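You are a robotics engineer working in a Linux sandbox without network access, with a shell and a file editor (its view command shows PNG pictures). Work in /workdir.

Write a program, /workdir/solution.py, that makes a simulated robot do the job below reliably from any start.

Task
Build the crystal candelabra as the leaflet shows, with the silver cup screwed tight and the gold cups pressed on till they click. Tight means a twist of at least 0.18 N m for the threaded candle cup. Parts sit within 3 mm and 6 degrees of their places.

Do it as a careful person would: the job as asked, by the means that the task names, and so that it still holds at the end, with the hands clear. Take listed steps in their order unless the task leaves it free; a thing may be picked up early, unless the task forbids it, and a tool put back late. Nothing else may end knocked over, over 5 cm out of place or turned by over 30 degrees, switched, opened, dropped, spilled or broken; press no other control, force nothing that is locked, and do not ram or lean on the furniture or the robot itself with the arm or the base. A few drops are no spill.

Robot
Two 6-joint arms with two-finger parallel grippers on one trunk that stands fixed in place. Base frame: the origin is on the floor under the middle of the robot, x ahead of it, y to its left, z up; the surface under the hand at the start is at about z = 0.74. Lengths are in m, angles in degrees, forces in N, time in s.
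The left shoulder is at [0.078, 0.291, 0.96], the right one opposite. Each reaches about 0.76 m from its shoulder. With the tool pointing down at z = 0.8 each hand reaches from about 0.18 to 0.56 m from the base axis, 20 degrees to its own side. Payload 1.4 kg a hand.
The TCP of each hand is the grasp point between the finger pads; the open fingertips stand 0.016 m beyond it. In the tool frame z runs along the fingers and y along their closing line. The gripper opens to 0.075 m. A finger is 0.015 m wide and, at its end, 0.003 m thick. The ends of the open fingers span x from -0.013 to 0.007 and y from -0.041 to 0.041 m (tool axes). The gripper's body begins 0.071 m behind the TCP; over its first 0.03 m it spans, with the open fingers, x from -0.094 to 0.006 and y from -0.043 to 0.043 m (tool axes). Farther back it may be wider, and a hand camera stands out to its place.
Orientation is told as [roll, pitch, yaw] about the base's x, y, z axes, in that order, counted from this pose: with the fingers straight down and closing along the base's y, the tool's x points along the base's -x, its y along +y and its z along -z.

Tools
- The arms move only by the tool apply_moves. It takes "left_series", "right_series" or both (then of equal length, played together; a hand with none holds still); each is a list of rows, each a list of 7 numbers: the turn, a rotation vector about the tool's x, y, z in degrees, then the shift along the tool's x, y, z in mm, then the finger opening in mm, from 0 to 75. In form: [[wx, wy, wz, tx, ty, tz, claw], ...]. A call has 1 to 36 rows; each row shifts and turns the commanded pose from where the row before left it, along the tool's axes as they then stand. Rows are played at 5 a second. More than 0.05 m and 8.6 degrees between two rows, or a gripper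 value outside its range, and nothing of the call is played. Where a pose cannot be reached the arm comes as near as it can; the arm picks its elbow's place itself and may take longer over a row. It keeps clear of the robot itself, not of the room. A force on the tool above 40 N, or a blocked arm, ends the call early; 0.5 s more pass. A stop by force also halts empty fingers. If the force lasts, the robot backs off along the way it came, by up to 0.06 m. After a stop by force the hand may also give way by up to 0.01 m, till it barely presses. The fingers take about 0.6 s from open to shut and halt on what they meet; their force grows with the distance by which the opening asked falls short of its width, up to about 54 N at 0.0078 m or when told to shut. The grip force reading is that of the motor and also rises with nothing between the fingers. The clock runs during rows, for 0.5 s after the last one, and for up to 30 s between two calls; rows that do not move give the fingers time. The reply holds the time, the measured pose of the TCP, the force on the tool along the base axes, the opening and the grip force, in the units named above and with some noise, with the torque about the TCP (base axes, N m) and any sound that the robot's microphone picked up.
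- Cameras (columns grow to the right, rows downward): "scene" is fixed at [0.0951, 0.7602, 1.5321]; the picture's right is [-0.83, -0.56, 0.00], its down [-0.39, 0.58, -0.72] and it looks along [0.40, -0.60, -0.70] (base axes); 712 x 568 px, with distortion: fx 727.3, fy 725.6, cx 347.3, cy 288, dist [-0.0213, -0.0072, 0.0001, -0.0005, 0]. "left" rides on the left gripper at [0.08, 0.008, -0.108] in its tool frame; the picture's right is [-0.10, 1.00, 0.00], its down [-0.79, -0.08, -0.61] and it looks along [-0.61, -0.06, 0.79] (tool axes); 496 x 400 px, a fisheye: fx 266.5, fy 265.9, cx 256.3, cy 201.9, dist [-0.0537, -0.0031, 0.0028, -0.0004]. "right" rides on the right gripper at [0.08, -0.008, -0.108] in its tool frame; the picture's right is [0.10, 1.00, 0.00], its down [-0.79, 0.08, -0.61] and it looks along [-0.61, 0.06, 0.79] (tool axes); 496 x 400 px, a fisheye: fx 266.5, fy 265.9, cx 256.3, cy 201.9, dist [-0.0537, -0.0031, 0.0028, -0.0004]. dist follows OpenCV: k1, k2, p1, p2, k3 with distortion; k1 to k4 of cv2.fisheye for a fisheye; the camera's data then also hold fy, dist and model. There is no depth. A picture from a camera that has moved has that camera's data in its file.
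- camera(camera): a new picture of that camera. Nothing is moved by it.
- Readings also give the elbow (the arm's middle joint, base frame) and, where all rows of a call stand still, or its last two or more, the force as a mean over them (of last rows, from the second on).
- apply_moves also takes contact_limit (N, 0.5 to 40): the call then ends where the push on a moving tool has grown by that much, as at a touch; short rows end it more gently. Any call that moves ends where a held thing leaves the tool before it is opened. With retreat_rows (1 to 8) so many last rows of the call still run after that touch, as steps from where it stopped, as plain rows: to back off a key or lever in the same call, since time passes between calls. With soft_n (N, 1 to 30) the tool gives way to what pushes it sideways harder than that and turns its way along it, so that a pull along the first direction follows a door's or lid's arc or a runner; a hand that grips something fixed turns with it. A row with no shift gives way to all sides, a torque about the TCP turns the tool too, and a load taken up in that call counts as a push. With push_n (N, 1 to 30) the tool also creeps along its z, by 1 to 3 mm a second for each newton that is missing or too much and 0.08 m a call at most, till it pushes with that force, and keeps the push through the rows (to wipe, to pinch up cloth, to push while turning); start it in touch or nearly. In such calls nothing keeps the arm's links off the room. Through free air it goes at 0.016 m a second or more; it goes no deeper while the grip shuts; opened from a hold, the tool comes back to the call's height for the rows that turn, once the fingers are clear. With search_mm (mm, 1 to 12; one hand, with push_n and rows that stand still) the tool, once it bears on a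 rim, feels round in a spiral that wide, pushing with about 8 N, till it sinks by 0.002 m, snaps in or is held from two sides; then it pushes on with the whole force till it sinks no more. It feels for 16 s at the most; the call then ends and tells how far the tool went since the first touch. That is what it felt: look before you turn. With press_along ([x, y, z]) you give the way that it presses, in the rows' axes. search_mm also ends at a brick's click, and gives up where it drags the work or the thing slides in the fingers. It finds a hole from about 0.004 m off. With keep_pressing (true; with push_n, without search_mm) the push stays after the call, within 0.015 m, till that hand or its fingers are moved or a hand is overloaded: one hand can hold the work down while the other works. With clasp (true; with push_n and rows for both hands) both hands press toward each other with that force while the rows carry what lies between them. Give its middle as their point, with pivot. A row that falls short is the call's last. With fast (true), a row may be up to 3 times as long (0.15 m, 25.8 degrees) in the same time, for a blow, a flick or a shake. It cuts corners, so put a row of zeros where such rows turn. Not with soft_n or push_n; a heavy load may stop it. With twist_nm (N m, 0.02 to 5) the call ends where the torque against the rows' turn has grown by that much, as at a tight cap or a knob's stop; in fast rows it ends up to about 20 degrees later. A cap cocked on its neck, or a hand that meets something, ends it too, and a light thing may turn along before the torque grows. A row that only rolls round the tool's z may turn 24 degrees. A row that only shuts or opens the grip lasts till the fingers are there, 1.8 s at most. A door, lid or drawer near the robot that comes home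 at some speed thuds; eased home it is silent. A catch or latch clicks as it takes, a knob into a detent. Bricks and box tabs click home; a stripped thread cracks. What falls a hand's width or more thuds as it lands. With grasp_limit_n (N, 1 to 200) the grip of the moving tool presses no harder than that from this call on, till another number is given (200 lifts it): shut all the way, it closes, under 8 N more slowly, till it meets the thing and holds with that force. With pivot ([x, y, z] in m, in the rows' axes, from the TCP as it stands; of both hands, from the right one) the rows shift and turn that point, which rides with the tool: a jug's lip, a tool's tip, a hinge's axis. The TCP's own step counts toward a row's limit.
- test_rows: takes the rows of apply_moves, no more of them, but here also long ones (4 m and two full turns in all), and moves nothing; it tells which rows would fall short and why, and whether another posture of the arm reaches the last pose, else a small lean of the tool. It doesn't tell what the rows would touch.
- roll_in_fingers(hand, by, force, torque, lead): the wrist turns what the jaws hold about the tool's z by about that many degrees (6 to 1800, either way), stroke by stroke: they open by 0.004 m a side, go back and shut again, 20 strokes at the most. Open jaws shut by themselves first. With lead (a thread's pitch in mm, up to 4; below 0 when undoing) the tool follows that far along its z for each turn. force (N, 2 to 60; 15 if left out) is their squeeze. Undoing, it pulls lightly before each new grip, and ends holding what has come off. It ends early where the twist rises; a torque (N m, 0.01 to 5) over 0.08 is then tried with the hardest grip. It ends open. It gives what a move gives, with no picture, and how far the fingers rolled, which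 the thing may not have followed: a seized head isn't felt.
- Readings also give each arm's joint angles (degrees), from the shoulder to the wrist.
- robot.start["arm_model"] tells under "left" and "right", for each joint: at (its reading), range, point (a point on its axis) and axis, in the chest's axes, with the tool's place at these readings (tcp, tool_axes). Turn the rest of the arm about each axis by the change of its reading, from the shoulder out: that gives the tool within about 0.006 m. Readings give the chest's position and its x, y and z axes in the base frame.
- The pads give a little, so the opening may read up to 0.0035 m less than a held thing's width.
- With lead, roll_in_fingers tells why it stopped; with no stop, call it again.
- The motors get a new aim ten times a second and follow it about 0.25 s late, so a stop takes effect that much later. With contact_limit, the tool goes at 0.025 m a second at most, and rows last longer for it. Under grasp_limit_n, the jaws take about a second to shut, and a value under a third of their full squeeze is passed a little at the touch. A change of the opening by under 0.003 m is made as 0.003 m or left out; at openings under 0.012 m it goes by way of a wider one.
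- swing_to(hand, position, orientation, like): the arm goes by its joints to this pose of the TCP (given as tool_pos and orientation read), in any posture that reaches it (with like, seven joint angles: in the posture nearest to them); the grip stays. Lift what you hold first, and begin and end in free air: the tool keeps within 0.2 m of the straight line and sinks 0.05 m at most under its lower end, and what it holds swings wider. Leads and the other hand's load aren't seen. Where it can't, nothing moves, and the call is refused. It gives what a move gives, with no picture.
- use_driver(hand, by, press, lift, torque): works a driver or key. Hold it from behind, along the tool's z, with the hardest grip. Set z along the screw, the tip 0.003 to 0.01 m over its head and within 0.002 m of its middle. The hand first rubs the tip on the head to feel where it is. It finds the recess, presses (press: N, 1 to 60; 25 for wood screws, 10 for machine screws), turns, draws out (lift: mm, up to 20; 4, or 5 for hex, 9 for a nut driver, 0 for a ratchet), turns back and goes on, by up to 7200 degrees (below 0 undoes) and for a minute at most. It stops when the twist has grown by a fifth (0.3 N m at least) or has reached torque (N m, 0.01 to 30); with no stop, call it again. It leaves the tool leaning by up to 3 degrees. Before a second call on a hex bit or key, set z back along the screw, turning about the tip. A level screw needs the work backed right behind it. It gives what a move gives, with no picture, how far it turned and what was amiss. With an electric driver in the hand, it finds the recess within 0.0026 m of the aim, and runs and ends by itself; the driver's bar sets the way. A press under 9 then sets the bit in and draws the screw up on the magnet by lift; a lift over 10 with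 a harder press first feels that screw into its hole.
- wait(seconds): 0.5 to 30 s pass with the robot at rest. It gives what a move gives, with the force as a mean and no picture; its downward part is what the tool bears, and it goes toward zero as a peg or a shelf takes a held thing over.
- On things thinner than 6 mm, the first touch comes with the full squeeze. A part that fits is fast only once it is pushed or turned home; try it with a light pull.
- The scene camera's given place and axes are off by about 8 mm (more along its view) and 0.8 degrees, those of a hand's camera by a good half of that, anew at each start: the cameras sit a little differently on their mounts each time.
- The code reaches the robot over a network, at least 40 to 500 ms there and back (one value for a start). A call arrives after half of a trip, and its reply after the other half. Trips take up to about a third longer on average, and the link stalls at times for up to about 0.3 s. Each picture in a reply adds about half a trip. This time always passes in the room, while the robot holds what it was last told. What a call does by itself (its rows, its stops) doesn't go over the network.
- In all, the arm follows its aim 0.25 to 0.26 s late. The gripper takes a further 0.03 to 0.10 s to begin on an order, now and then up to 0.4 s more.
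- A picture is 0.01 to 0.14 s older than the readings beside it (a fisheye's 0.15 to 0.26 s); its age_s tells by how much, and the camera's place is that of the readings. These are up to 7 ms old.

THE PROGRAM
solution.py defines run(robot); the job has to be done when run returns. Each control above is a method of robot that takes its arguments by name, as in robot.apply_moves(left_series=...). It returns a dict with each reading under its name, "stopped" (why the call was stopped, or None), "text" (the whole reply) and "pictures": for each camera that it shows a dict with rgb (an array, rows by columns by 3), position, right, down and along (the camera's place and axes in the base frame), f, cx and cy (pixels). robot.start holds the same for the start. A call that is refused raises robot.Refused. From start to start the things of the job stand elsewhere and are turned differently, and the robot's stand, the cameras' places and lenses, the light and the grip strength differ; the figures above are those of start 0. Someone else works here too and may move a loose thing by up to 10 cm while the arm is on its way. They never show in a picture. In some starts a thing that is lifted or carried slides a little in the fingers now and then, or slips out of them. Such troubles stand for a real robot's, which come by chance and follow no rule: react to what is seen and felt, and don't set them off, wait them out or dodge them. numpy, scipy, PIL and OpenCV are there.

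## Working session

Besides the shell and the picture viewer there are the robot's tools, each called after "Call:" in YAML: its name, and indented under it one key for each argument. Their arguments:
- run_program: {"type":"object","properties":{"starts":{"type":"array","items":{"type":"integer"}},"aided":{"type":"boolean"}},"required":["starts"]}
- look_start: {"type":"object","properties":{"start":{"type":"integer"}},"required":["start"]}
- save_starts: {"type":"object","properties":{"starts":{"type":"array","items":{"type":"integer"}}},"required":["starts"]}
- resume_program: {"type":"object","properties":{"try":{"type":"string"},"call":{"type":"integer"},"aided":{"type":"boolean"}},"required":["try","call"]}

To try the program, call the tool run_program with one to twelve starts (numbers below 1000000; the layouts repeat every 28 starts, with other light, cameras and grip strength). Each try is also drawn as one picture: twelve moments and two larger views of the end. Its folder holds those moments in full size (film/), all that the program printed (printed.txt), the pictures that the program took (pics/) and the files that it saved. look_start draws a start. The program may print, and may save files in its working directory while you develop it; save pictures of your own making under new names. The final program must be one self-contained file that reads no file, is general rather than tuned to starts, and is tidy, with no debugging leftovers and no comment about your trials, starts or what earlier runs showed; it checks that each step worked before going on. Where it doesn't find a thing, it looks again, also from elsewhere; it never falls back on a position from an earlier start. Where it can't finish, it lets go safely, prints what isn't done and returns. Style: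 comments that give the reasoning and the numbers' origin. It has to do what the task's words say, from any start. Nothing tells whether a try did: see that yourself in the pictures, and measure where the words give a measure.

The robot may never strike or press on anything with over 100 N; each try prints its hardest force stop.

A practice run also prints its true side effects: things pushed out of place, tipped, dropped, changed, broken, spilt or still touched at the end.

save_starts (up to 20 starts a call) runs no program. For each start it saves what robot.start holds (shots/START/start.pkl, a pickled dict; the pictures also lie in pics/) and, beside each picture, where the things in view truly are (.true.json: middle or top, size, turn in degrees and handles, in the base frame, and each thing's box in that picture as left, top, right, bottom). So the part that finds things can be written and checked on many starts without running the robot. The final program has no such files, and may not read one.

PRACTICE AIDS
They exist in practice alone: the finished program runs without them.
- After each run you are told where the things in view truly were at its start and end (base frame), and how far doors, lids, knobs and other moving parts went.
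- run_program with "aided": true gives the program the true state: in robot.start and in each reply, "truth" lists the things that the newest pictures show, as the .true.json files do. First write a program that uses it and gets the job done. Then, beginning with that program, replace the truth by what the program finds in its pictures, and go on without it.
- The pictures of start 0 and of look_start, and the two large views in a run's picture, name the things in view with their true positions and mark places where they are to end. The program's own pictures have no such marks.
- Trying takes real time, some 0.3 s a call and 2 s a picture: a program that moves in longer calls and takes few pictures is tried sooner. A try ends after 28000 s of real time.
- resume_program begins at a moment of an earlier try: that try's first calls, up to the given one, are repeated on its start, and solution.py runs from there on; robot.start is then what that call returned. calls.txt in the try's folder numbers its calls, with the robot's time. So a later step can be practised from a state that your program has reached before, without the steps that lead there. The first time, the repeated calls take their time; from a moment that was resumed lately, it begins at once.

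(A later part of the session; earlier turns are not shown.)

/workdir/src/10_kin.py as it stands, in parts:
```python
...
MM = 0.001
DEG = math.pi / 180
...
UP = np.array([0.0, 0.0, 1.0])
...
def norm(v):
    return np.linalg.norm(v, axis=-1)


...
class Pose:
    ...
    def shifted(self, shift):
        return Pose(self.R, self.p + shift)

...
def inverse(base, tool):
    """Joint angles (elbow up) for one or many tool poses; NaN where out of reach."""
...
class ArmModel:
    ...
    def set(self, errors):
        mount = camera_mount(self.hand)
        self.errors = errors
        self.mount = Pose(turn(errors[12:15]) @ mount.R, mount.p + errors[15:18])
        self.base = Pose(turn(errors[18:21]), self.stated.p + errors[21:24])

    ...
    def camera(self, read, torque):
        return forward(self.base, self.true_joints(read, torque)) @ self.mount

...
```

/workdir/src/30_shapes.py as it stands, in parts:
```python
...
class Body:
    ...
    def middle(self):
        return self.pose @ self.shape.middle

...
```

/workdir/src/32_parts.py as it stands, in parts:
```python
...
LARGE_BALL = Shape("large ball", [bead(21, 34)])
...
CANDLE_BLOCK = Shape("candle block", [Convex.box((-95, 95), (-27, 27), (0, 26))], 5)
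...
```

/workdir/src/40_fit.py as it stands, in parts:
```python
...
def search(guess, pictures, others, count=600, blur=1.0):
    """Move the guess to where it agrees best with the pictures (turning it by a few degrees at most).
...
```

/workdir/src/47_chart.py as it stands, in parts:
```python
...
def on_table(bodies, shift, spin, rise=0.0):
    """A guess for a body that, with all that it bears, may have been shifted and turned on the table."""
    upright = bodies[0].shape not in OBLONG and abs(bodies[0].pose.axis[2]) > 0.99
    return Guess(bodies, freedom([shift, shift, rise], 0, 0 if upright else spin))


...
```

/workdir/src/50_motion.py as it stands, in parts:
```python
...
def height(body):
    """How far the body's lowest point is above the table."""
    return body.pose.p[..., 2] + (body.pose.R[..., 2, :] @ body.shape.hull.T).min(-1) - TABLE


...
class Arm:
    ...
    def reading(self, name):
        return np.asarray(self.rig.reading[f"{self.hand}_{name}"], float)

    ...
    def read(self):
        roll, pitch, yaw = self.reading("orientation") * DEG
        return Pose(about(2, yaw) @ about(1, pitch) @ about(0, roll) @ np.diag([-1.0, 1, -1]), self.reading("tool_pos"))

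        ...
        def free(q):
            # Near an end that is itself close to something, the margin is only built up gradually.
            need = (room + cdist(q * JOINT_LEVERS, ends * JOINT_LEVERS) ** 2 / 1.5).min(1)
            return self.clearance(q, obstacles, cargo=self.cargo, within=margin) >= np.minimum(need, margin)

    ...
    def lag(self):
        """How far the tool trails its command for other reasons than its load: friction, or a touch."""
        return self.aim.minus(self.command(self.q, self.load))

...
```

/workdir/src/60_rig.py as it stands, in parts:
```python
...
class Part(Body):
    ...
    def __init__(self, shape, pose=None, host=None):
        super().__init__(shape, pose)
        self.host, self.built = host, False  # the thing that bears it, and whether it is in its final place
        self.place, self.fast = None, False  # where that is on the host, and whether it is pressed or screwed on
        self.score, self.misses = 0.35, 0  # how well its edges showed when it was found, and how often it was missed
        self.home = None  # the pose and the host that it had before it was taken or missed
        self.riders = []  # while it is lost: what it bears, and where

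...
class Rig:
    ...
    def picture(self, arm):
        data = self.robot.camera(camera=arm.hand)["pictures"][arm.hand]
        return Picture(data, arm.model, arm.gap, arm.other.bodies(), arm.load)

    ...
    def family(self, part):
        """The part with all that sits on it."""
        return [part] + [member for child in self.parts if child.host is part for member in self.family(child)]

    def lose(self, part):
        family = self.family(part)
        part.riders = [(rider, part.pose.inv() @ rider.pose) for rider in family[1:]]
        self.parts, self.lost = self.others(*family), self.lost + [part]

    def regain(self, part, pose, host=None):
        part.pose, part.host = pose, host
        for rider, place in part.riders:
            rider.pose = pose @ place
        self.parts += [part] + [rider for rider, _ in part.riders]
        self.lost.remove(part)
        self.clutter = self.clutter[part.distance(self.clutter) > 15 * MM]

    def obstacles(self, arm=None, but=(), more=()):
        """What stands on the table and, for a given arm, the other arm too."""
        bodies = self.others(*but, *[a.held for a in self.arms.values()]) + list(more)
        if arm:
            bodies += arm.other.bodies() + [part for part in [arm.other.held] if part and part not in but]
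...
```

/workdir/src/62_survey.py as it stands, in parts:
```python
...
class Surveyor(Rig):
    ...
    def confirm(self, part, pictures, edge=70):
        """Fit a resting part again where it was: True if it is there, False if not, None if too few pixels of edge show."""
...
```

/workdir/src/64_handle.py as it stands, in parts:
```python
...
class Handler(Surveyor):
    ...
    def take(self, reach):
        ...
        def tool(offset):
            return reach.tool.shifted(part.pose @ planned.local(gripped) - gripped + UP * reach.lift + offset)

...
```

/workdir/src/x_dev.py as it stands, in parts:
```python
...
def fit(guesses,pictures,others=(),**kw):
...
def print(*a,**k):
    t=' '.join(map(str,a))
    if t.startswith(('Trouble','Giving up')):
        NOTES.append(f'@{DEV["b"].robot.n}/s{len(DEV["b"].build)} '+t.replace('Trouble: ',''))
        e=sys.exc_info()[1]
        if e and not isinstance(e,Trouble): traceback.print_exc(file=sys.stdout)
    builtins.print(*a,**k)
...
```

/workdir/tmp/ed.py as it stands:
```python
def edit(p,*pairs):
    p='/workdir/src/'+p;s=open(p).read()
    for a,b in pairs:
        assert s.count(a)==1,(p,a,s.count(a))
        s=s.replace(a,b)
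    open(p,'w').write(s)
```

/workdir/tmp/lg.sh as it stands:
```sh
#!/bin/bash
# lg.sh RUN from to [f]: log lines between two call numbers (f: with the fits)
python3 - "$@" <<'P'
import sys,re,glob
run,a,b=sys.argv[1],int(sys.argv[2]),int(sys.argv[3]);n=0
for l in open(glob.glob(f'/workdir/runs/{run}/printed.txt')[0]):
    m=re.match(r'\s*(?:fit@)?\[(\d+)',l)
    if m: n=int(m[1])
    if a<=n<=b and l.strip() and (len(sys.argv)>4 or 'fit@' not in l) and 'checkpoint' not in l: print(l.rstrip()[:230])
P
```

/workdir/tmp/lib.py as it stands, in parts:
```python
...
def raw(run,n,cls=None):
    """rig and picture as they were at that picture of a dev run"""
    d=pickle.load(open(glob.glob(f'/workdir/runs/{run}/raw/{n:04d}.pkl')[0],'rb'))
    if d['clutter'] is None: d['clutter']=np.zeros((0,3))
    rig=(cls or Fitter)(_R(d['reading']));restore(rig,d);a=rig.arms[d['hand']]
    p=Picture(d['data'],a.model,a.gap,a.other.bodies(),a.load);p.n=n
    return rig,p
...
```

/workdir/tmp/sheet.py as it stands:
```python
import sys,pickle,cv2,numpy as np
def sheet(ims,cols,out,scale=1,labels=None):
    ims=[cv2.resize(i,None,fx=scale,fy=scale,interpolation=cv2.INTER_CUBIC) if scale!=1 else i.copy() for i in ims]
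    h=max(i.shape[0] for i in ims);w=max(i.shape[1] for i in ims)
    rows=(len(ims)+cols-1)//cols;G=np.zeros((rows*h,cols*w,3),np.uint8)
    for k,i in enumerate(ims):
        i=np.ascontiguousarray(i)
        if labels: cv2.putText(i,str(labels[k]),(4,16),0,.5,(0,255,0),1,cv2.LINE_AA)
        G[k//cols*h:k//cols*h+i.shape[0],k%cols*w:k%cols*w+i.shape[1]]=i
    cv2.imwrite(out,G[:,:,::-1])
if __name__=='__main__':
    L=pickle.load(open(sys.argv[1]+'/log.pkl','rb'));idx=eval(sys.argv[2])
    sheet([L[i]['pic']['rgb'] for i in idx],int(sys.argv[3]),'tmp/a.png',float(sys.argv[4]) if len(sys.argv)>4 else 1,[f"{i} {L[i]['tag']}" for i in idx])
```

```bash
cd /workdir; cat src/47_chart.py src/55_grips.py
```

```text
# ======================================================================================
# Finding things on the table
# ======================================================================================

MAT_EDGE = 0.27  # the grey mat begins somewhat nearer than this; before it the table is bare wood
OBLONG = (CROSS_ARM, EMPTY_BLOCK, CANDLE_BLOCK)
# The colours of things, the main one first, as `tints` gives them (red over green, green over blue).
GOLD, DULL_GOLD, WOOD, GREY = (0.25, 0.72), (0.18, 0.5), (0.31, 0.4), (0, 0)
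COLOURS = {FOOT: [GOLD], CROSS_ARM: [GOLD, DULL_GOLD], RING: [DULL_GOLD, GOLD], GOLD_CUP: [DULL_GOLD, GOLD],
           EMPTY_BLOCK: [WOOD], CANDLE_BLOCK: [WOOD], DISH: [GREY], LARGE_BALL: [GREY], SILVER_CUP: [(0.12, 0.03)],
           SMALL_BALL: [(0.44, -0.12)], DROP: [(0.28, -0.44), (0.12, -0.2), GOLD, DULL_GOLD], CANDLE: [(0.3, -0.05)]}


def grid(*axes):
    return np.stack(np.meshgrid(*axes, indexing="ij"), -1)


def disc(radius):
    return cv2.getStructuringElement(cv2.MORPH_ELLIPSE, (2 * radius + 1, 2 * radius + 1))


def tints(picture):
    """Per pixel: brightness, red over green, green over blue (logarithms) and edge strength, less those of the mat."""
    mix = np.array([[1 / 3, 1 / 3, 1 / 3], [1, -1, 0], [0, 1, -1]], np.float32)
    logs = np.log(cv2.GaussianBlur(picture.rgb.astype(np.float32), (0, 0), 0.7) + 8) @ mix.T
    slope = np.sqrt(sum((cv2.Scharr(logs, cv2.CV_32F, *d) ** 2).sum(2) for d in ((1, 0), (0, 1)))) / 32
    values = np.dstack([logs, cv2.GaussianBlur(slope, (0, 0), 1.5)])
    # Most of what lies in the arms' reach is bare mat.
    pixels = picture.project(grid(np.arange(0.25, 0.65, 0.01), np.arange(-0.55, 0.55, 0.01), [TABLE]))
    shown = sample(picture.free, pixels, cv2.INTER_NEAREST) > 0
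    return values - np.median(sample(values, pixels[shown]) if shown.sum() > 50 else values[picture.free > 0], 0)


def oddness(values):
    """How little such tints look like the mat or a shadow on it: from 1 on, something is there."""
    return np.maximum.reduce([values[..., 3] / 0.035, norm(values[..., 1:3]) / 0.07, values[..., 0] / 0.35])


def resting(shape, tilt, yaw):
    """The pose in which a shape rests on the table with its middle over the origin."""
    R = about(2, yaw) @ about(1, tilt)
    return Pose(R, np.r_[-(R @ shape.middle)[:2], TABLE - (shape.hull @ R[2]).min()])


class Chart:
    """The table from above, as most of the pictures that look past the known bodies agree on it.

    Each cell holds the tints there and the slant of the lines of sight (x and y per height).
    `barred` marks cells that an earlier chart has shown to lie under some wide thing.
    """

    CELL, LEVEL = 2 * MM, TABLE + 8 * MM
    CELLS = grid(np.arange(0.14, 0.86, CELL), np.arange(-0.76, 0.76, CELL), [LEVEL])[:, :, 0]

    def __init__(self, pictures, known, barred=False):
        self.pictures, self.barred = pictures, barred
        layers = np.full((len(pictures),) + self.CELLS.shape[:2] + (6,), np.nan, np.float16)
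        for layer, picture in zip(layers, pictures):
            way = picture.camera.p - self.CELLS
            steep = norm(way[..., :2]) < 1.4 * way[..., 2]
            pixels = picture.project(self.CELLS[steep])
            shown = sample(picture.blank(picture.free.copy(), known + picture.others), pixels, cv2.INTER_NEAREST)
            values = np.c_[sample(tints(picture), pixels), way[steep][:, :2] / way[steep][:, 2:]]
            layer[steep] = np.where(shown[:, None], values, np.nan)
        layers.sort(0)
        middle = np.maximum(np.isfinite(layers[..., 0]).sum(0) - 1, 0) // 2
        self.values = np.nan_to_num(np.take_along_axis(layers, middle[None, :, :, None], 0)[0].astype(np.float32))

    def footprint(self, body):
        """The cells under a body that stands over the origin, on a square round it."""
        half = int(body.shape.radius / self.CELL) + 7
        mask = np.zeros((2 * half + 1, 2 * half + 1), np.uint8)
        for solid in body.shape.solids:
            dots = (body.pose @ solid.creases[0])[:, 1::-1] / self.CELL + half
            cv2.fillConvexPoly(mask, cv2.convexHull((dots * 4).astype(np.int32)), 1, shift=2)
        return mask

    def erase(self, body, margin=12 * MM):
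        near = norm(self.CELLS - body.middle) < body.shape.radius + margin
        near[near] = body.distance(self.CELLS[near]) < margin
        self.values[near, :4] = 0

    def wide(self):
        """The cells under things much wider than any small part, such as the leaflet; the bare wood in front is none."""
        odd = (oddness(self.values) > 0.6) & (self.CELLS[..., 0] > MAT_EDGE)
        return self.barred | (cv2.dilate(cv2.erode(odd.astype(np.uint8), disc(19)), disc(21)) > 0)

    def seeds(self, shape, tilt, count):
        """The likeliest places of a shape that rests with this tilt: how likely, and the poses worth trying there."""
        odd = np.clip(oddness(self.values), 0, 1)
        alike = np.exp(-0.5 * (norm(self.values[:, :, None, 1:3] - COLOURS[shape]) / 0.13) ** 2) * odd[..., None]
        # Its main colour has to be near, and it is no piece of something much wider than itself.
        evidence = np.minimum(alike.max(2), cv2.dilate(alike[..., 0], disc(11)))
        if shape not in OBLONG and shape is not FOOT:
            evidence *= ~self.wide()
        yaws = np.arange(0, 180, 5) if shape in OBLONG else np.arange(0, 360, 20) if tilt % 180 else [0]
        bodies, maps = [Body(shape, resting(shape, tilt * DEG, yaw * DEG)) for yaw in yaws], []
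        for inside in map(self.footprint, bodies):
            beside = cv2.dilate(inside, disc(6)) - cv2.dilate(inside, disc(3))
            maps.append(cv2.filter2D(evidence, -1, inside / inside.sum() - 0.8 * beside / beside.sum()))
        maps, seeds = np.array(maps), []
        # What stands higher than the chart's level shows too far from the cameras.
        places = self.CELLS[..., :2] + self.values[..., 4:] * (min(bodies[0].middle[2], TABLE + 30 * MM) - self.LEVEL)
        in_reach = (np.hypot(places[..., 0] - 0.06, np.abs(places[..., 1]) - 0.3) < 0.79) & (places[..., 0] > 0.17)
        best = maps.max(0) * in_reach
        while len(seeds) < count and best.max() > 0.12:
            apart = norm(self.CELLS - self.CELLS[np.unravel_index(best.argmax(), best.shape)])
            near, at = maps[:, apart < 9 * MM], places[apart < 9 * MM]
            good = np.nonzero(near.max(1) >= (1 if shape in OBLONG else 0.75) * near.max())[0]
            seeds.append((best.max(), [bodies[k].pose.shifted(np.r_[at[near[k].argmax()], 0]) for k in good]))
            best[apart < max(28 * MM, 0.6 * shape.radius)] = 0
        return seeds

    def clutter(self):
        """Surface dots of whatever else stands on the mat, as high as no two pictures show the mat behind it."""
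        odd = cv2.morphologyEx((oddness(self.values) > 1).astype(np.uint8), cv2.MORPH_OPEN, disc(3))
        odd = ndimage.binary_fill_holes(odd & (self.CELLS[..., 0] > MAT_EDGE))[::4, ::4]
        heights = np.arange(2, 320, 8) * MM
        points = (self.CELLS[::4, ::4] * [1, 1, 0])[:, :, None] + UP * (TABLE + heights[:, None])
        through = np.zeros((odd.sum(), len(heights)))
        for picture in self.pictures:
            bare = picture.blank(picture.free & (oddness(tints(picture)) < 0.6), picture.others)
            below = points[odd][..., 2] < picture.camera.p[2] - 0.03
            through += below * sample(cv2.erode(bare, disc(1)), picture.project(points[odd]), cv2.INTER_NEAREST)
        solid = np.zeros(points.shape[:3], bool)
        solid[odd] = np.logical_and.accumulate(through < 2, 1)
        return points[solid & ~ndimage.binary_erosion(solid, border_value=1)]


def best_views(body, pictures, others, count):
    """The pictures that show most of a body."""
    dots = body.dots()[::max(1, len(body.shape.dots) // 24)]
    worth = []
    for picture in pictures:
        shown = dots[sample(picture.free, picture.project(dots), cv2.INTER_NEAREST) > 0]
        if len(shown):
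            shown = shown[~hidden(shown + UP * 8 * MM, picture.camera.p, others + picture.others)]
        worth.append(len(shown) / norm(picture.camera.p - body.middle) ** 2)
    return [pictures[k] for k in np.argsort(worth)[::-1][:count] if worth[k] > 0]


def on_table(bodies, shift, spin, rise=0.0):
    """A guess for a body that, with all that it bears, may have been shifted and turned on the table."""
    upright = bodies[0].shape not in OBLONG and abs(bodies[0].pose.axis[2]) > 0.99
    return Guess(bodies, freedom([shift, shift, rise], 0, 0 if upright else spin))


def try_poses(shape, poses, pictures, others, rise=0.0):
    """Fit a shape from the most promising of these poses; returns the best guess, with its score."""
    views = best_views(Body(shape, poses[0]), pictures, others, 8)
    shift, spin = (9 * MM, 3 * DEG) if shape in OBLONG else (5 * MM, 7 * DEG)
    guesses = [on_table([Body(shape, pose)], shift, spin, max(rise - 1.5 * MM, 0)) for pose in poses]
    if len(guesses) > 5:
        guesses = sorted(guesses, key=lambda guess: -search(guess, views[:5], others, 400, 1.5))[:5]
    for k, rough in enumerate(guesses):
        search(rough, views, others, 600, 1.5)
        guesses[k] = on_table(rough.bodies, 2 * MM, spin / 2, rise)
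        search(guesses[k], views, others, 600)
        fit([guesses[k]], views, others)
    return max(guesses, key=lambda guess: guess.score)


# ======================================================================================
# Choosing grips. Costs are in no unit: up to about 1 is comfortable, 3 is just possible.
# ======================================================================================

SPINS = np.arange(36) * 10 * DEG
# Spots on the pad (x, z in the tool frame, mm) that may bear on a part, and what each costs: the
# nearer to the fingertips, the less pad there is round it.
PAD_SPOTS = (((-2, 1), 0.0), ((0, 6), 0.1), ((1, 9.5), 0.3), ((3, 11.5), 0.6), ((3, 13), 1.2))
# Where each part can be gripped: place (mm), width there (mm), heading of the fingers' plane, and
# whether the part can be put into its seat that way.
HOLDS = {
    FOOT: [((0, 0, 138), 7, 0, True)], LARGE_BALL: [((0, 0, 17), 41, 0, True)], SMALL_BALL: [((0, 0, 15), 35, 0, True)],
    RING: [((0, 0, 8), 27.5, 0, True)], DISH: [((0, 0, 8.5), 53.6, 0, True)], CANDLE: [((0, 0, 66), 20.4, 0, True)],
    DROP: [((0, 0, 52.5), 16, 0, True), ((0, 0, 27), 8.4, 0, False)],
    GOLD_CUP: [((0, 0, 25), 29, 0, True), ((0, 0, 4), 18, 0, False)],
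    SILVER_CUP: [((0, 0, 31), 29, 0, True), ((0, 0, 7), 18, 0, False)],
    CROSS_ARM: [((0, -32, 8), 11, 90, True), ((0, -32, 8), 11, -90, True), ((-32, 0, 8), 11, 0, False), ((-32, 0, 8), 11, 180, False)]}
# Where a part can be pinched just to move it about: from and to which height (mm), its width there (mm),
# and how far from square to its axis the fingers may close (degrees).
PINCHES = {DROP: [(52, 53, 16, 35), (18, 40, 8.4, 50), (27, 36, 8.4, 80)], LARGE_BALL: [(16, 22, 41, 33)],
           SMALL_BALL: [(14, 19, 35, 33)], RING: [(6, 9, 27.5, 15)], DISH: [(7, 9, 53.6, 8)], CANDLE: [(30, 75, 20.4, 25)],
           GOLD_CUP: [(18, 30, 29, 40)], SILVER_CUP: [(24, 36, 29, 40)]}
FLOOR = 1.2 * MM  # how near to the table the open fingertips may be planned

# A way to hold a part: the tool's pose in the part's frame, the place that is gripped and its width, the spot of
# the pads that bears on it, and a cost. The pitch is 0 with the fingers pointing down the part's axis and grows
# as they lean forward. `seats` tells whether the part can be seated that way, `square` whether it is no mere pinch.
Grip = collections.namedtuple("Grip", "tool place width spot cost pitch seats square")
Grip.__hash__, Grip.__eq__ = object.__hash__, object.__eq__
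# A grip at one place: the tool's pose there, the offset from which the hand comes, how far the fingers are
# open, and how much higher than that pose it has to begin for the open fingers to clear the table.
Reach = collections.namedtuple("Reach", "cost arm part grip tool way opening lift")


def square_grip(hold, pitch, spot, cost):
    place, width, heading, seats = hold
    R, place, spot = attitude(heading * DEG, pitch * DEG), np.array(place) * MM, np.array([spot[0], 0, spot[1]]) * MM
    return Grip(Pose(R, place - R @ spot), place, width * MM, spot, cost, pitch, seats, True)


@functools.cache
def grips_of(shape):
    """The grips in which the fingers close on the intended place and the part stays off the palm."""
    def fits(grip):
        gaps = [body.distance(shape.dots).min() for body in gripper("left", grip.tool, grip.width + 2 * MM)]
        return min(gaps[:2]) > 0 and min(gaps[2:]) > 4 * MM

    grips = (square_grip(hold, pitch, *spot) for hold in HOLDS[shape] for pitch in range(-180, 180, 6) for spot in PAD_SPOTS)
    return list(filter(fits, grips))


def strain(arm, q):
    """A cost for postures near a joint's stop or with the elbow nearly straight; inf when out of reach."""
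    slack = np.minimum(arm.model.slack(q), np.nan_to_num(q[..., 2] + 70 * DEG))
    return np.where(slack > 2 * DEG, np.maximum(1 - slack / (14 * DEG), 0) ** 2 * 1.5, np.inf)


def crowding(clear, least=1.5 * MM):
    """A cost for passing close to things."""
    return np.where(clear > least, np.maximum(1 - clear / (9 * MM), 0) ** 2 * 2, np.inf)


def finger_height(tools, opening):
    return np.minimum(*[height(finger) for finger in gripper("left", tools, opening)[:2]])


def ranked(arm, tools, cost, opening, obstacles, kind=None, band=0.0, putting=False):
    """Add to the costs of tool poses what it takes an arm to get there and away.

    Gives (cost, index, offset to come from) for the best pose of each kind, as far as it is within `band`
    of the best of all, cheapest first. Checking for room is slow, so it is done for promising poses only.
    """
    q, kind = arm.joints(tools), np.zeros(len(cost), int) if kind is None else kind
    # The wrist should be turned no further than need be, above all where the work is fine.
    cost = cost + strain(arm, q) + (0.4 if putting else 0.15) * np.nan_to_num(q[:, 4:] ** 2).sum(1)
    todo, best, found = np.nonzero(np.isfinite(cost))[0], np.full(kind.max(initial=0) + 1, np.inf), {}
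    over = [height(body) for body in gripper(arm.hand, tools[todo], opening[todo])]
    cost[todo] += np.where(np.minimum(*over[:2]) > 0.99 * FLOOR, crowding(over[2]) + crowding(over[3] - 2 * MM), np.inf)
    todo, batch = todo[np.argsort(cost[todo])], 60
    while len(todo := todo[cost[todo] < np.minimum(best[kind[todo]], best.min() + band)]):
        some, todo, batch = todo[:batch], todo[batch:], min(2 * batch, 1000)
        cost[some] += crowding(arm.clearance(q[some], obstacles, opening[some], within=9 * MM, table=False))
        some = some[cost[some] < np.minimum(best[kind[some]], best.min() + band)]
        back = -tools.axis[some, None]
        ways = 0 * back + 30 * MM * UP if putting else 40 * MM * unit(np.concatenate([UP + back, 0 * back + UP, back], 1))
        path = arm.joints(tools[some, None, None].shifted(ways[:, :, None] * np.array([0.25, 0.6, 1])[:, None]))
        trip = strain(arm, path)
        ok = np.isfinite(trip)
        gaps = np.broadcast_to(opening[some, None, None], ok.shape)[ok]
        trip[ok] += crowding(arm.clearance(path[ok], obstacles, gaps, within=9 * MM, table=False))
        trip = trip.max(2) + 0.05 * np.arange(ways.shape[1])
        for k, way, total in zip(some, ways[np.arange(len(some)), trip.argmin(1)], cost[some] + 0.5 * trip.min(1)):
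            if total < best[kind[k]]:
                best[kind[k]], found[kind[k]] = total, (total, k, way)
    return sorted(entry for entry in found.values() if entry[0] <= best.min() + band)


def spins_for(part, grips):
    """The turns about a part's own axis at which each grip is worth trying (turns x grips)."""
    if abs(part.pose.axis[2]) > 0.98:
        return SPINS[::18, None] if part.shape is CROSS_ARM else SPINS[:, None]
    # On a part that lies, the fingers close level at just two turns.
    up, across = part.pose.R[2], np.array([grip.tool.R[:, 1] for grip in grips])
    middle = math.atan2(up[1], up[0]) - np.arctan2(across[:, 1], across[:, 0])
    return np.array([middle + (side * 90 + bank) * DEG for side in (1, -1) for bank in (0, -10, 10, -20, 20)])


def reaches(arm, part, costs, obstacles, band=0.0, putting=False):
    """How an arm can grip a part where it is, or is to be put, cheapest first; `costs` maps the grips to try to theirs."""
    grips = list(costs)
    if not grips:
        return []
    spins, kind = (a.ravel() for a in np.broadcast_arrays(spins_for(part, grips), np.arange(len(grips))))
    tools = part.pose @ Pose(about(2, spins), np.zeros(3)) @ Pose.stack([grip.tool for grip in grips])[kind]
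    cost = np.array(list(costs.values()))[kind] + 3 * np.abs(tools.R[:, 2, 1])
    opening = np.minimum(np.array([grip.width for grip in grips])[kind] + (10 if putting else 15) * MM, 75 * MM)
    return [Reach(total, arm, part, grips[kind[k]], tools[k], way, opening[k], 0.0)
            for total, k, way in ranked(arm, tools, cost, opening, obstacles, kind, band, putting)]


def pinch(arm, part, obstacles, random):
    """The best of many random pinches, for a part that lies too far or too near to something for a square grip.

    The fingers may close aslant to the part, which then turns between them, and on a slope; the lower
    fingertip then sweeps the table while the hand comes down.
    """
    rows, best = np.array(PINCHES[part.shape], float), None
    ahead = math.atan2(*(part.middle - arm.model.base.p)[1::-1])
    for round_ in range(7):
        if best and round_ % 2:
            numbers = (chosen + random.normal(0, 0.03, (10000, 8)) * random.uniform(0.2, 1.5, (10000, 1))).clip(0, 0.999)
        elif best and best.cost < 3.5:
            break
        else:
            numbers = random.random((200000, 8))
        row, along, heading, lean, roll, inward, across, spare = numbers.T
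        low, high, width, most = (rows[(row * len(rows)).astype(int)] * [MM, MM, MM, DEG]).T
        heading = (heading - 0.5) * 240 * DEG
        R = attitude(ahead + heading, lean * 62 * DEG, heading + (roll - 0.5) * 280 * DEG)
        skew_, slope = np.abs(np.arcsin(R[:, :, 1] @ part.pose.axis)), np.abs(np.arcsin(R[:, 2, 1]))
        # The spot lies 2 to 12 mm in from the pad's end, and the pad widens from 9 mm there at 45 degrees.
        inward, spare = (2 + 10 * inward**2) * MM, (7 + 11 * spare) * MM
        across = 2 * MM + across * (4 * MM + inward)
        depth = np.minimum.reduce([inward, across, (9 * MM + inward - across) * 0.7])
        spot, place = np.c_[7 * MM - across, 0 * across, 16 * MM - inward], UP * (low + (high - low) * along)[:, None]
        tools = Pose(R, part.pose @ place - apply(R, spot))
        live = np.nonzero((skew_ < most) & (slope < 40 * DEG) & np.isfinite(arm.joints(tools)).all(1))[0]
        live = live[finger_height(tools[live], width[live] - 1 * MM) > 0.5 * MM]
        # A slender part that lies aslant between the pads, which are some 12 mm wide there, needs more room.
        opening = (width + spare + 12 * MM * np.sin(skew_)) / np.cos(skew_) if part.shape is DROP else width + spare
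        opening = np.minimum(opening[live], 75 * MM)
        lift = np.maximum(FLOOR - finger_height(tools[live], opening), 0)
        cost = ((skew_ / (45 * DEG)) ** 2 + (slope / (30 * DEG)) ** 2 + (3 * MM / depth) ** 2 + (8 * MM / spare) ** 2)[live]
        cost[cost > (best.cost if best else np.inf)] = np.inf
        for total, i, way in ranked(arm, tools[live].shifted(UP * lift[:, None]), cost, opening, obstacles):
            if not best or total < best.cost:
                k = live[i]
                grip = Grip(part.pose.inv() @ tools[k], place[k], width[k], spot[k], cost[i], None, False, False)
                best, chosen = Reach(total, arm, part, grip, tools[k], way, opening[i], lift[i]), numbers[k]
    return best


def cheapest(options):
    return min(filter(None, options), key=lambda option: option[0], default=None)
```

```bash
cd /workdir/tmp; export OMP_NUM_THREADS=1 OPENBLAS_NUM_THREADS=1; python3 - <<'P'
from ed import edit
edit('62_survey.py',('''        family = self.family(part)
        guess, others = on_table(family, 3 * MM, 4 * DEG), self.others(*family)
        search(guess, pictures, others, 800, 1.5)
        fit([guess], pictures, others)
        # A part that has been missed before and found again may just show badly from where the hand looks.
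        least = max(0.45 * min(part.score, 0.45) * 0.75**part.misses, 0.11)
        there = bool(guess.score > least) if guess.seen > edge * len(pictures) else None
        if not there:
            guess.set(0 * guess.state)
        return there
''','''        family = self.family(part)
        others, close = self.others(*family), min(norm(picture.camera.p - part.middle) for picture in pictures) < 0.35
        # A part that has been missed before and found again may just show badly from where the hand looks.
        least = max(0.45 * min(part.score, 0.45) * 0.75**part.misses, 0.11)
        # An outstretched arm may hold its camera some millimetres higher or lower than it is thought to.
        for rise, count, margin in ((0, 800, 0), (3 * MM, 3000, 0.04)):
            guess = on_table(family, 3 * MM, 4 * DEG, rise)
            search(guess, pictures, others, count, 1.5)
            fit([guess], pictures, others)
            there = bool(guess.score > least + margin) if guess.seen > edge * len(pictures) else None
            part.risen = guess.free[5] @ guess.state * bool(there)
            guess.set(guess.state * (guess.free[5] == 0) * bool(there and close))
            if there is not False:
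                break
        return there
'''))
edit('60_rig.py',('''        self.home = None  #''','''        self.risen = 0.0  # how much too high it last showed
        self.home = None  #'''))
edit('64_handle.py',("UP * reach.lift + offset)","UP * (reach.lift + max(part.risen, -1 * MM)) + offset)"))
P
cat > h2.py <<'P'
from lib import *
for n,sh in ((226,CANDLE_BLOCK),(235,LARGE_BALL),(244,LARGE_BALL),(235,CANDLE_BLOCK)):
    rig,p=raw('039_start7',n);part=[x for x in rig.parts if x.shape is sh and not x.built][0];a=part.middle
    print(n,part,rig.confirm(part,[p]),(part.middle-a)/MM,part.risen/MM)
P
python3 h2.py; ./lg.sh 039_start7 412 460 | cut -c1-170;  ./lg.sh 039_start8 340 352 f | cut -c1-170
```

```text
226 candle block True [0. 0. 0.] 7.603955890520464
235 large ball False [0. 0. 0.] 0.0
244 large ball True [7.49 0.45 0.  ] 7.920634381066781
235 candle block True [0. 0. 0.] 0.0
[415] locate drop 0.45 [-0.5  -0.32 -0.05] 0.1
##### 8 drop
[415] TAKE drop at [0.58 0.2 ] left cost 2.6 pitch -54 z52 spot [ 3.  11.5] lean 31 lift 0.0
[424] closed True 14.9 lag [ 0.15  1.32 -1.07]
Trouble: the right camera has no view of the work.
[427] RECOVER 1
Trouble: the right camera has no view of the work.
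[429] RECOVER 0
[429] SETDOWN drop
[434] set down [0.34 0.44 0.79]
[434] LOOKNEAR [0.38 0.46 0.75] ['drop']
[440] regain drop [0.38 0.46 0.75] [-0.84 -0.53  0.1 ] 0.42
[440] still lost []
[440] TAKE drop at [0.38 0.46] left cost 1.6 pitch -36 z52 spot [ 3.  11.5] lean 49 lift 0.0
[448] closed True 14.7 lag [ 0.83 -1.03 -0.27]
Trouble: the right camera has no view of the work.
[451] RECOVER 1
[454] line_up left [0. 0. 0.]
[460] lined [0.74 0.33 4.57] tilt 0.7
   fit@[341, 342] foot s=0.42 n=1148 d=[ 0.61 -0.84  0.19] r=[0. 0. 0.]; cross arm s=0.44 n=3153 d=[ 0.29 -0.78 -0.57] r=[-0.01 -0.08  0.72]
   fit@[341, 342] drop s=0.39 n=317 d=[-0.34 -0.12 -0.4 ] r=[-0.69  0.14  0.  ]; cross arm s=0.49 n=129 d=[-0.15  0.4   0.2 ] r=[0. 0. 0.]
[342] locate drop 0.39 [-0.26 -0.89 -0.59] 0.7
##### 8 drop
[342] TAKE drop at [0.58 0.2 ] left cost 1.2 pitch None z52 spot [ 2.47 11.3 ] lean 23 lift 2.8
   fit@[345] candle block s=0.08 n=401 d=[-1.51  2.44  0.  ] r=[ 0.    0.   -3.45]
Trouble: something tall has been moved.
[345] RECOVER 1
[345] LOOKNEAR [ 0.51 -0.29  0.75] ['candle block']
   fit@[348, 350, 352] gold cup s=0.47 n=505 d=[0.93 1.29 0.  ] r=[ 0.   0.  -0.5]
[352] regain candle block [ 0.51 -0.29  0.75] [0. 0. 1.] 0.56
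   fit@[348, 350, 352] candle s=0.64 n=512 d=[0.66 0.19 0.  ] r=[0. 0. 0.]
   fit@[348, 350, 352] candle s=0.60 n=512 d=[0.96 0.07 0.  ] r=[0. 0. 0.]
   fit@[348, 350, 352] candle s=0.55 n=491 d=[ 1.29 -3.73  0.  ] r=[0. 0. 0.]
[352] still lost []
[352] TAKE drop at [0.58 0.2 ] left cost 1.4 pitch None z53 spot [ 1.74 11.78] lean 24 lift 2.3
```

```bash
cd /workdir/tmp; export OMP_NUM_THREADS=1 OPENBLAS_NUM_THREADS=1; cat > h3.py <<'P'
from lib import *
import re
rows=[]
for run in ['038_start%d'%k for k in (1,2,3,4)]+['039_start%d'%k for k in range(5,11)]:
    L=open(f'/workdir/runs/{run}/printed.txt').read()
    for m in re.finditer(r'TAKE ([a-z ]+) at \[([^\]]*)\][^\n]*\n((?:   fit@[^\n]*\n)+)',L):
        ns=[int(x) for x in re.findall(r'fit@\[(\d+)\] '+m[1],m[3])];xy=np.array(m[2].split(),float)
        if len(ns)<2 or m[1] in('foot','candle'): continue
        rig,p=raw(run,ns[0]);_,p2=raw(run,ns[-1])
        part=min([x for x in rig.parts if x.shape.name==m[1]],key=lambda x:norm(x.middle[:2]-xy))
        part.pose=part.pose.shifted(-UP*height(part))
        g=on_table([part],4*MM,4*DEG,4*MM);search(g,[p,p2],rig.others(part),2000,1.5);fit([g],[p,p2],rig.others(part),play=1)
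        d=(g.free@g.state)[3:]/MM;rows.append((run,ns[0],m[1],p.hand,xy,p2.read,d,g.score))
pickle.dump(rows,open('h3.pkl','wb'))
for r in sorted(rows,key=lambda r:r[5][1])[::6]+sorted(rows,key=lambda r:r[5][1])[-16:]: print(r[0][4:],r[1],r[2][:6],r[3][0],r[4],(r[5]/DEG).round(),r[6],round(r[7],2))
P
python3 h3.py
```

```text
start5 216 large  l [0.28 0.4 ] [ 19.  -4.  62.  12.  16. -41.] [1.16 0.45 0.32] 0.41
start8 402 small  l [0.3 0.5] [ 35.   6.  55.  -1.  13. -24.] [-0.92  1.5  -0.78] 0.62
start10 509 drip d r [ 0.37 -0.41] [-20.  10.  51.  -2.   1.   2.] [-1.12  0.78 -1.2 ] 0.45
start4 409 small  l [0.34 0.51] [36. 12. 48. -3.  1. -2.] [ 0.85  0.5  -0.18] 0.6
start8 282 drop r [ 0.42 -0.18] [17. 15. 46. -3. -0. -1.] [ 2.3   1.09 -3.24] 0.35
start10 435 drop r [ 0.44 -0.5 ] [-30.  19.  55. -33.   4.  -1.] [ 1.15 -0.37 -3.21] 0.35
start2 224 cross  l [0.4  0.32] [ 4. 22. 33. 14. -2.  3.] [ 0.73 -0.48 -0.02] 0.57
start2 172 large  l [0.42 0.48] [27. 24. 33.  6.  2. -3.] [-0.01  0.68  0.28] 0.41
start3 499 silver l [0.27 0.02] [-43.  25.  28.  31.  -8. -67.] [ 0.04 -1.12 -0.68] 0.45
start10 361 cross  l [0.44 0.22] [-12.  27.  23.  13.   6. -14.] [-0.24  2.75  0.46] 0.58
start2 117 large  l [0.49 0.41] [14. 30. 23. 10.  3. -6.] [-0.05 -0.28  1.13] 0.44
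start9 97 large  l [0.48 0.13] [-21.  32.  18.  11.  -0.  -3.] [1.15 1.14 0.34] 0.37
start10 311 large  l [0.52 0.15] [-19.  35.  13.   9.   4.  -7.] [0.37 2.08 1.14] 0.56
start7 561 drip d l [ 0.24 -0.11] [-52.  38.  11.  25. -47.  71.] [ 0.39 -2.66 -1.08] 0.45
start10 672 gold c r [ 0.48 -0.29] [-22.  42.  14.  33.  38.  91.] [ 0.77 -2.06 -2.77] 0.45
start6 153 large  r [0.27 0.18] [64. 45. -6. 22.  3. -0.] [ 2.1  -0.94  0.87] 0.49
start5 569 gold c r [ 0.32 -0.36] [-8. 47.  4. 68. -6. -7.] [-0.41 -1.18 -2.53] 0.44
start6 464 silver r [ 0.36 -0.27] [-15.  48.   6.  63.  27.  48.] [ 0.23  0.14 -0.19] 0.36
start8 81 small  l [0.32 0.13] [-30.  53. -12.  70.  -5. -11.] [ 2.81 -0.55 -1.99] 0.72
start7 650 gold c r [ 0.34 -0.15] [ 29.  55. -16.  75.   0.   1.] [ 1.04  0.48 -1.86] 0.39
start5 124 gold c r [ 0.3  -0.03] [ 39.  55. -18.  72.  14.  34.] [ 0.72 -0.21 -0.56] 0.4
start7 315 drop l [0.43 0.47] [ 41.  57. -21.  67. -18. -55.] [ 1.22  0.04 -2.01] 0.42
start1 659 gold c r [ 0.4  -0.16] [  9.  60. -24.  77.  19.  31.] [ -5.68 -10.66  -0.13] 0.11
start5 81 gold c l [ 0.4  -0.04] [-47.  63. -41.  67.  -2.  27.] [ 1.78 -2.22 -2.55] 0.42
start9 301 drop l [0.44 0.22] [  8.  64. -29.  77. -24. -50.] [-1.38  0.81 -3.49] 0.48
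start2 390 small  l [ 0.61 -0.  ] [-29.  66. -42.  32.   5.  -8.] [-0.12  0.9   0.84] 0.59
start9 151 large  l [0.78 0.16] [ -6.  71. -33.  -5. -23.  50.] [-0.09 -0.83  0.08] 0.4
start10 565 drip d l [ 0.27 -0.23] [-68.  64. -43.  43. -11.  22.] [ 0.68  0.45 -0.86] 0.57
start8 104 drop r [0.33 0.06] [ 49.  64. -40.  73.   5.  34.] [ 0.04 -0.38 -2.4 ] 0.43
start3 384 small  l [0.66 0.45] [ 18.  64. -38.  32. -13.  23.] [-0.58  0.99  0.82] 0.63
start6 601 gold c l [ 0.59 -0.13] [-38.  65. -34.   9.  -3. -28.] [-0.05 -1.27 -1.05] 0.52
start7 81 silver r [0.35 0.17] [ 56.  65. -47.  53.  17. -37.] [ 1.73  0.19 -0.35] 0.32
start2 390 small  l [ 0.61 -0.  ] [-29.  66. -42.  32.   5.  -8.] [-0.12  0.9   0.84] 0.59
start1 315 drop l [0.7  0.47] [ 17.  67. -36.  11. -13.  15.] [ 1.15 -1.86 -0.25] 0.51
start9 372 small  l [0.67 0.27] [ -3.  67. -46.  40.   1.  -5.] [ 0.22 -0.67 -0.6 ] 0.58
start6 382 drip d l [ 0.26 -0.28] [-72.  69. -52.  39.   0.  -4.] [ 1.68 -0.88  0.3 ] 0.48
start2 494 silver r [ 0.74 -0.33] [ -9.  69. -43.  20.  23. -20.] [0.24 0.97 0.56] 0.38
start4 539 silver r [ 0.56 -0.04] [ 14.  71. -45.  54.  32.  87.] [1.21 0.19 1.59] 0.32
start9 151 large  l [0.78 0.16] [ -6.  71. -33.  -5. -23.  50.] [-0.09 -0.83  0.08] 0.4
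start7 257 large  l [0.71 0.35] [ 12.  72. -48.  24. -38.  36.] [-2.07 -0.38  2.52] 0.45
start4 219 large  l [0.66 0.45] [ 19.  74. -59.  43. -22.  34.] [1.94 0.61 1.96] 0.25
start2 339 drop l [0.69 0.48] [  25.   74.  -49.   38.  -24. -105.] [-1.03  0.85 -1.6 ] 0.53
start7 252 large  l [0.71 0.35] [ 12.  78. -63.  39. -35.  40.] [6.27 1.78 0.23] 0.28
```

```bash
cd /workdir/tmp; export OMP_NUM_THREADS=1 OPENBLAS_NUM_THREADS=1; cat > h4.py <<'P'
from lib import *
for run,n in [('039_start7',k) for k in (226,235,244,252,254,257,259)]+[('038_start4',219),('038_start2',339),('039_start9',151)]:
    rig,p=raw(run,n);a=rig.arms[p.hand]
    print(run,n,(p.read/DEG).round(1),'arm',(inverse(a.model.stated,a.read)/DEG).round(1),'joints',a.reading('joint angles'),'lag',a.lag[3:]/MM,'F',a.reading('contact_force'),a.reading('elbow'))
P
python3 h4.py; sed -n 220,260p ../runs/039_start7/calls.txt | cut -c1-150
```

```text
039_start7 226 [ 11.8  74.4 -68.3  47.6 -34.   39.9] arm [ 11.8  73.8 -66.9  46.9 -34.1  40. ] joints [-11.8  74.2   0.   22.4  47.3  55.9 -40. ] lag [-0.78 -0.76  1.13] F [-4.4 -1.1 -0.1] [0.33 0.36 1.03]
039_start7 235 [ 12.   73.9 -66.4  47.6 -34.7  40.2] arm [ 12.   74.2 -67.2  48.  -34.8  40.4] joints [-12.   73.7   0.   23.7  47.5  55.2 -40.4] lag [ 2.92 -0.96  4.73] F [-0.2  0.4 -2.2] [0.33 0.36 1.03]
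039_start7 244 [ 12.   74.5 -69.7  48.7 -35.2  40.8] arm [ 12.   74.5 -69.5  48.8 -35.3  40.9] joints [-12.   74.6   0.   20.4  48.9  54.7 -40.9] lag [-0.79  1.87 -2.  ] F [-3.6 -0.4 -0.2] [0.33 0.36 1.03]
039_start7 252 [ 11.9  75.8 -72.1  50.4 -34.2  40.3] arm [ 11.9  76.  -72.5  50.7 -34.2  40.4] joints [-11.9  76.1   0.   17.4  50.7  55.7 -40.4] lag [ 0.62 -0.83 -0.28] F [ 0.8 -0.3 -0.2] [0.33 0.36 1.02]
039_start7 254 [ 11.9  77.9 -63.1  39.1 -34.7  40.3] arm [ 11.9  78.  -63.3  39.2 -34.8  40.4] joints [-11.9  78.    0.   26.8  39.2  55.2 -40.4] lag [ 0.35  0.37 -3.02] F [0.4 0.4 2. ] [0.33 0.36 1.01]
039_start7 257 [ 12.1  72.4 -62.2  38.3 -38.4  36.4] arm [ 12.1  72.3 -62.1  38.3 -38.5  36.5] joints [-12.1  72.4   0.   27.6  38.5  51.5 -36.6] lag [-0.02 -0.69  2.62] F [ 5.9  1.4 -0.9] [0.33 0.36 1.04]
039_start7 259 [ 11.9  72.  -48.1  24.3 -38.4  36.2] arm [ 12.   72.  -48.1  24.5 -38.5  36.4] joints [-12.   72.    0.   41.9  24.4  51.5 -36.3] lag [ 2.82 -0.15  1.19] F [-3.5 -0.7  0.6] [0.33 0.36 1.04]
038_start4 219 [ 19.1  70.  -65.4  52.1 -22.2  34.1] arm [ 19.1  70.4 -66.4  52.7 -22.1  34.1] joints [-19.1  70.7   0.   23.2  53.   67.8 -34.1] lag [-1.53 -1.27 -3.29] F [-4.6 -1.1  0. ] [0.31 0.39 1.05]
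038_start2 339 [  25.    71.4  -56.8   49.3  -24.1 -105. ] arm [  25.    70.8  -55.6   48.6  -24.2 -105. ] joints [-25.   70.9   0.   34.2  48.7  65.8 105.1] lag [-0.42  3.13 -0.71] F [-4.6 -2.1 -0.2] [0.3  0.41 1.05]
039_start9 151 [ -6.1  64.4 -34.2   3.3 -23.4  49.6] arm [ -6.1  64.2 -33.9   3.1 -23.3  49.6] joints [  6.1  64.2   0.   56.1   3.1  66.7 -49.6] lag [ 1.56 -1.89 -0.2 ] F [-4.6  0.   1.3] [0.32 0.27 1.07]
220 346.3 s apply_moves
221 348.0 s apply_moves
222 348.2 s camera
223 348.4 s camera
224 353.0 s apply_moves
225 358.0 s apply_moves
226 358.2 s camera
227 361.9 s apply_moves
228 365.7 s apply_moves
229 365.8 s camera
230 371.1 s apply_moves
231 371.3 s camera
232 373.5 s apply_moves
233 373.7 s camera
234 379.6 s apply_moves
235 379.7 s camera
236 383.5 s apply_moves
237 388.4 s apply_moves
238 388.6 s camera
239 390.5 s apply_moves
240 390.6 s camera
241 397.5 s apply_moves
242 397.7 s camera
243 410.0 s apply_moves
244 410.2 s camera
245 415.3 s apply_moves
246 415.5 s camera
247 418.1 s apply_moves
248 418.3 s camera
249 424.2 s apply_moves
250 424.4 s camera
251 430.6 s apply_moves
252 430.8 s camera
253 432.4 s apply_moves
254 432.5 s camera
255 434.2 s apply_moves
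256 435.9 s apply_moves
257 436.1 s camera
258 437.6 s apply_moves
259 437.8 s camera
260 439.3 s apply_moves
```

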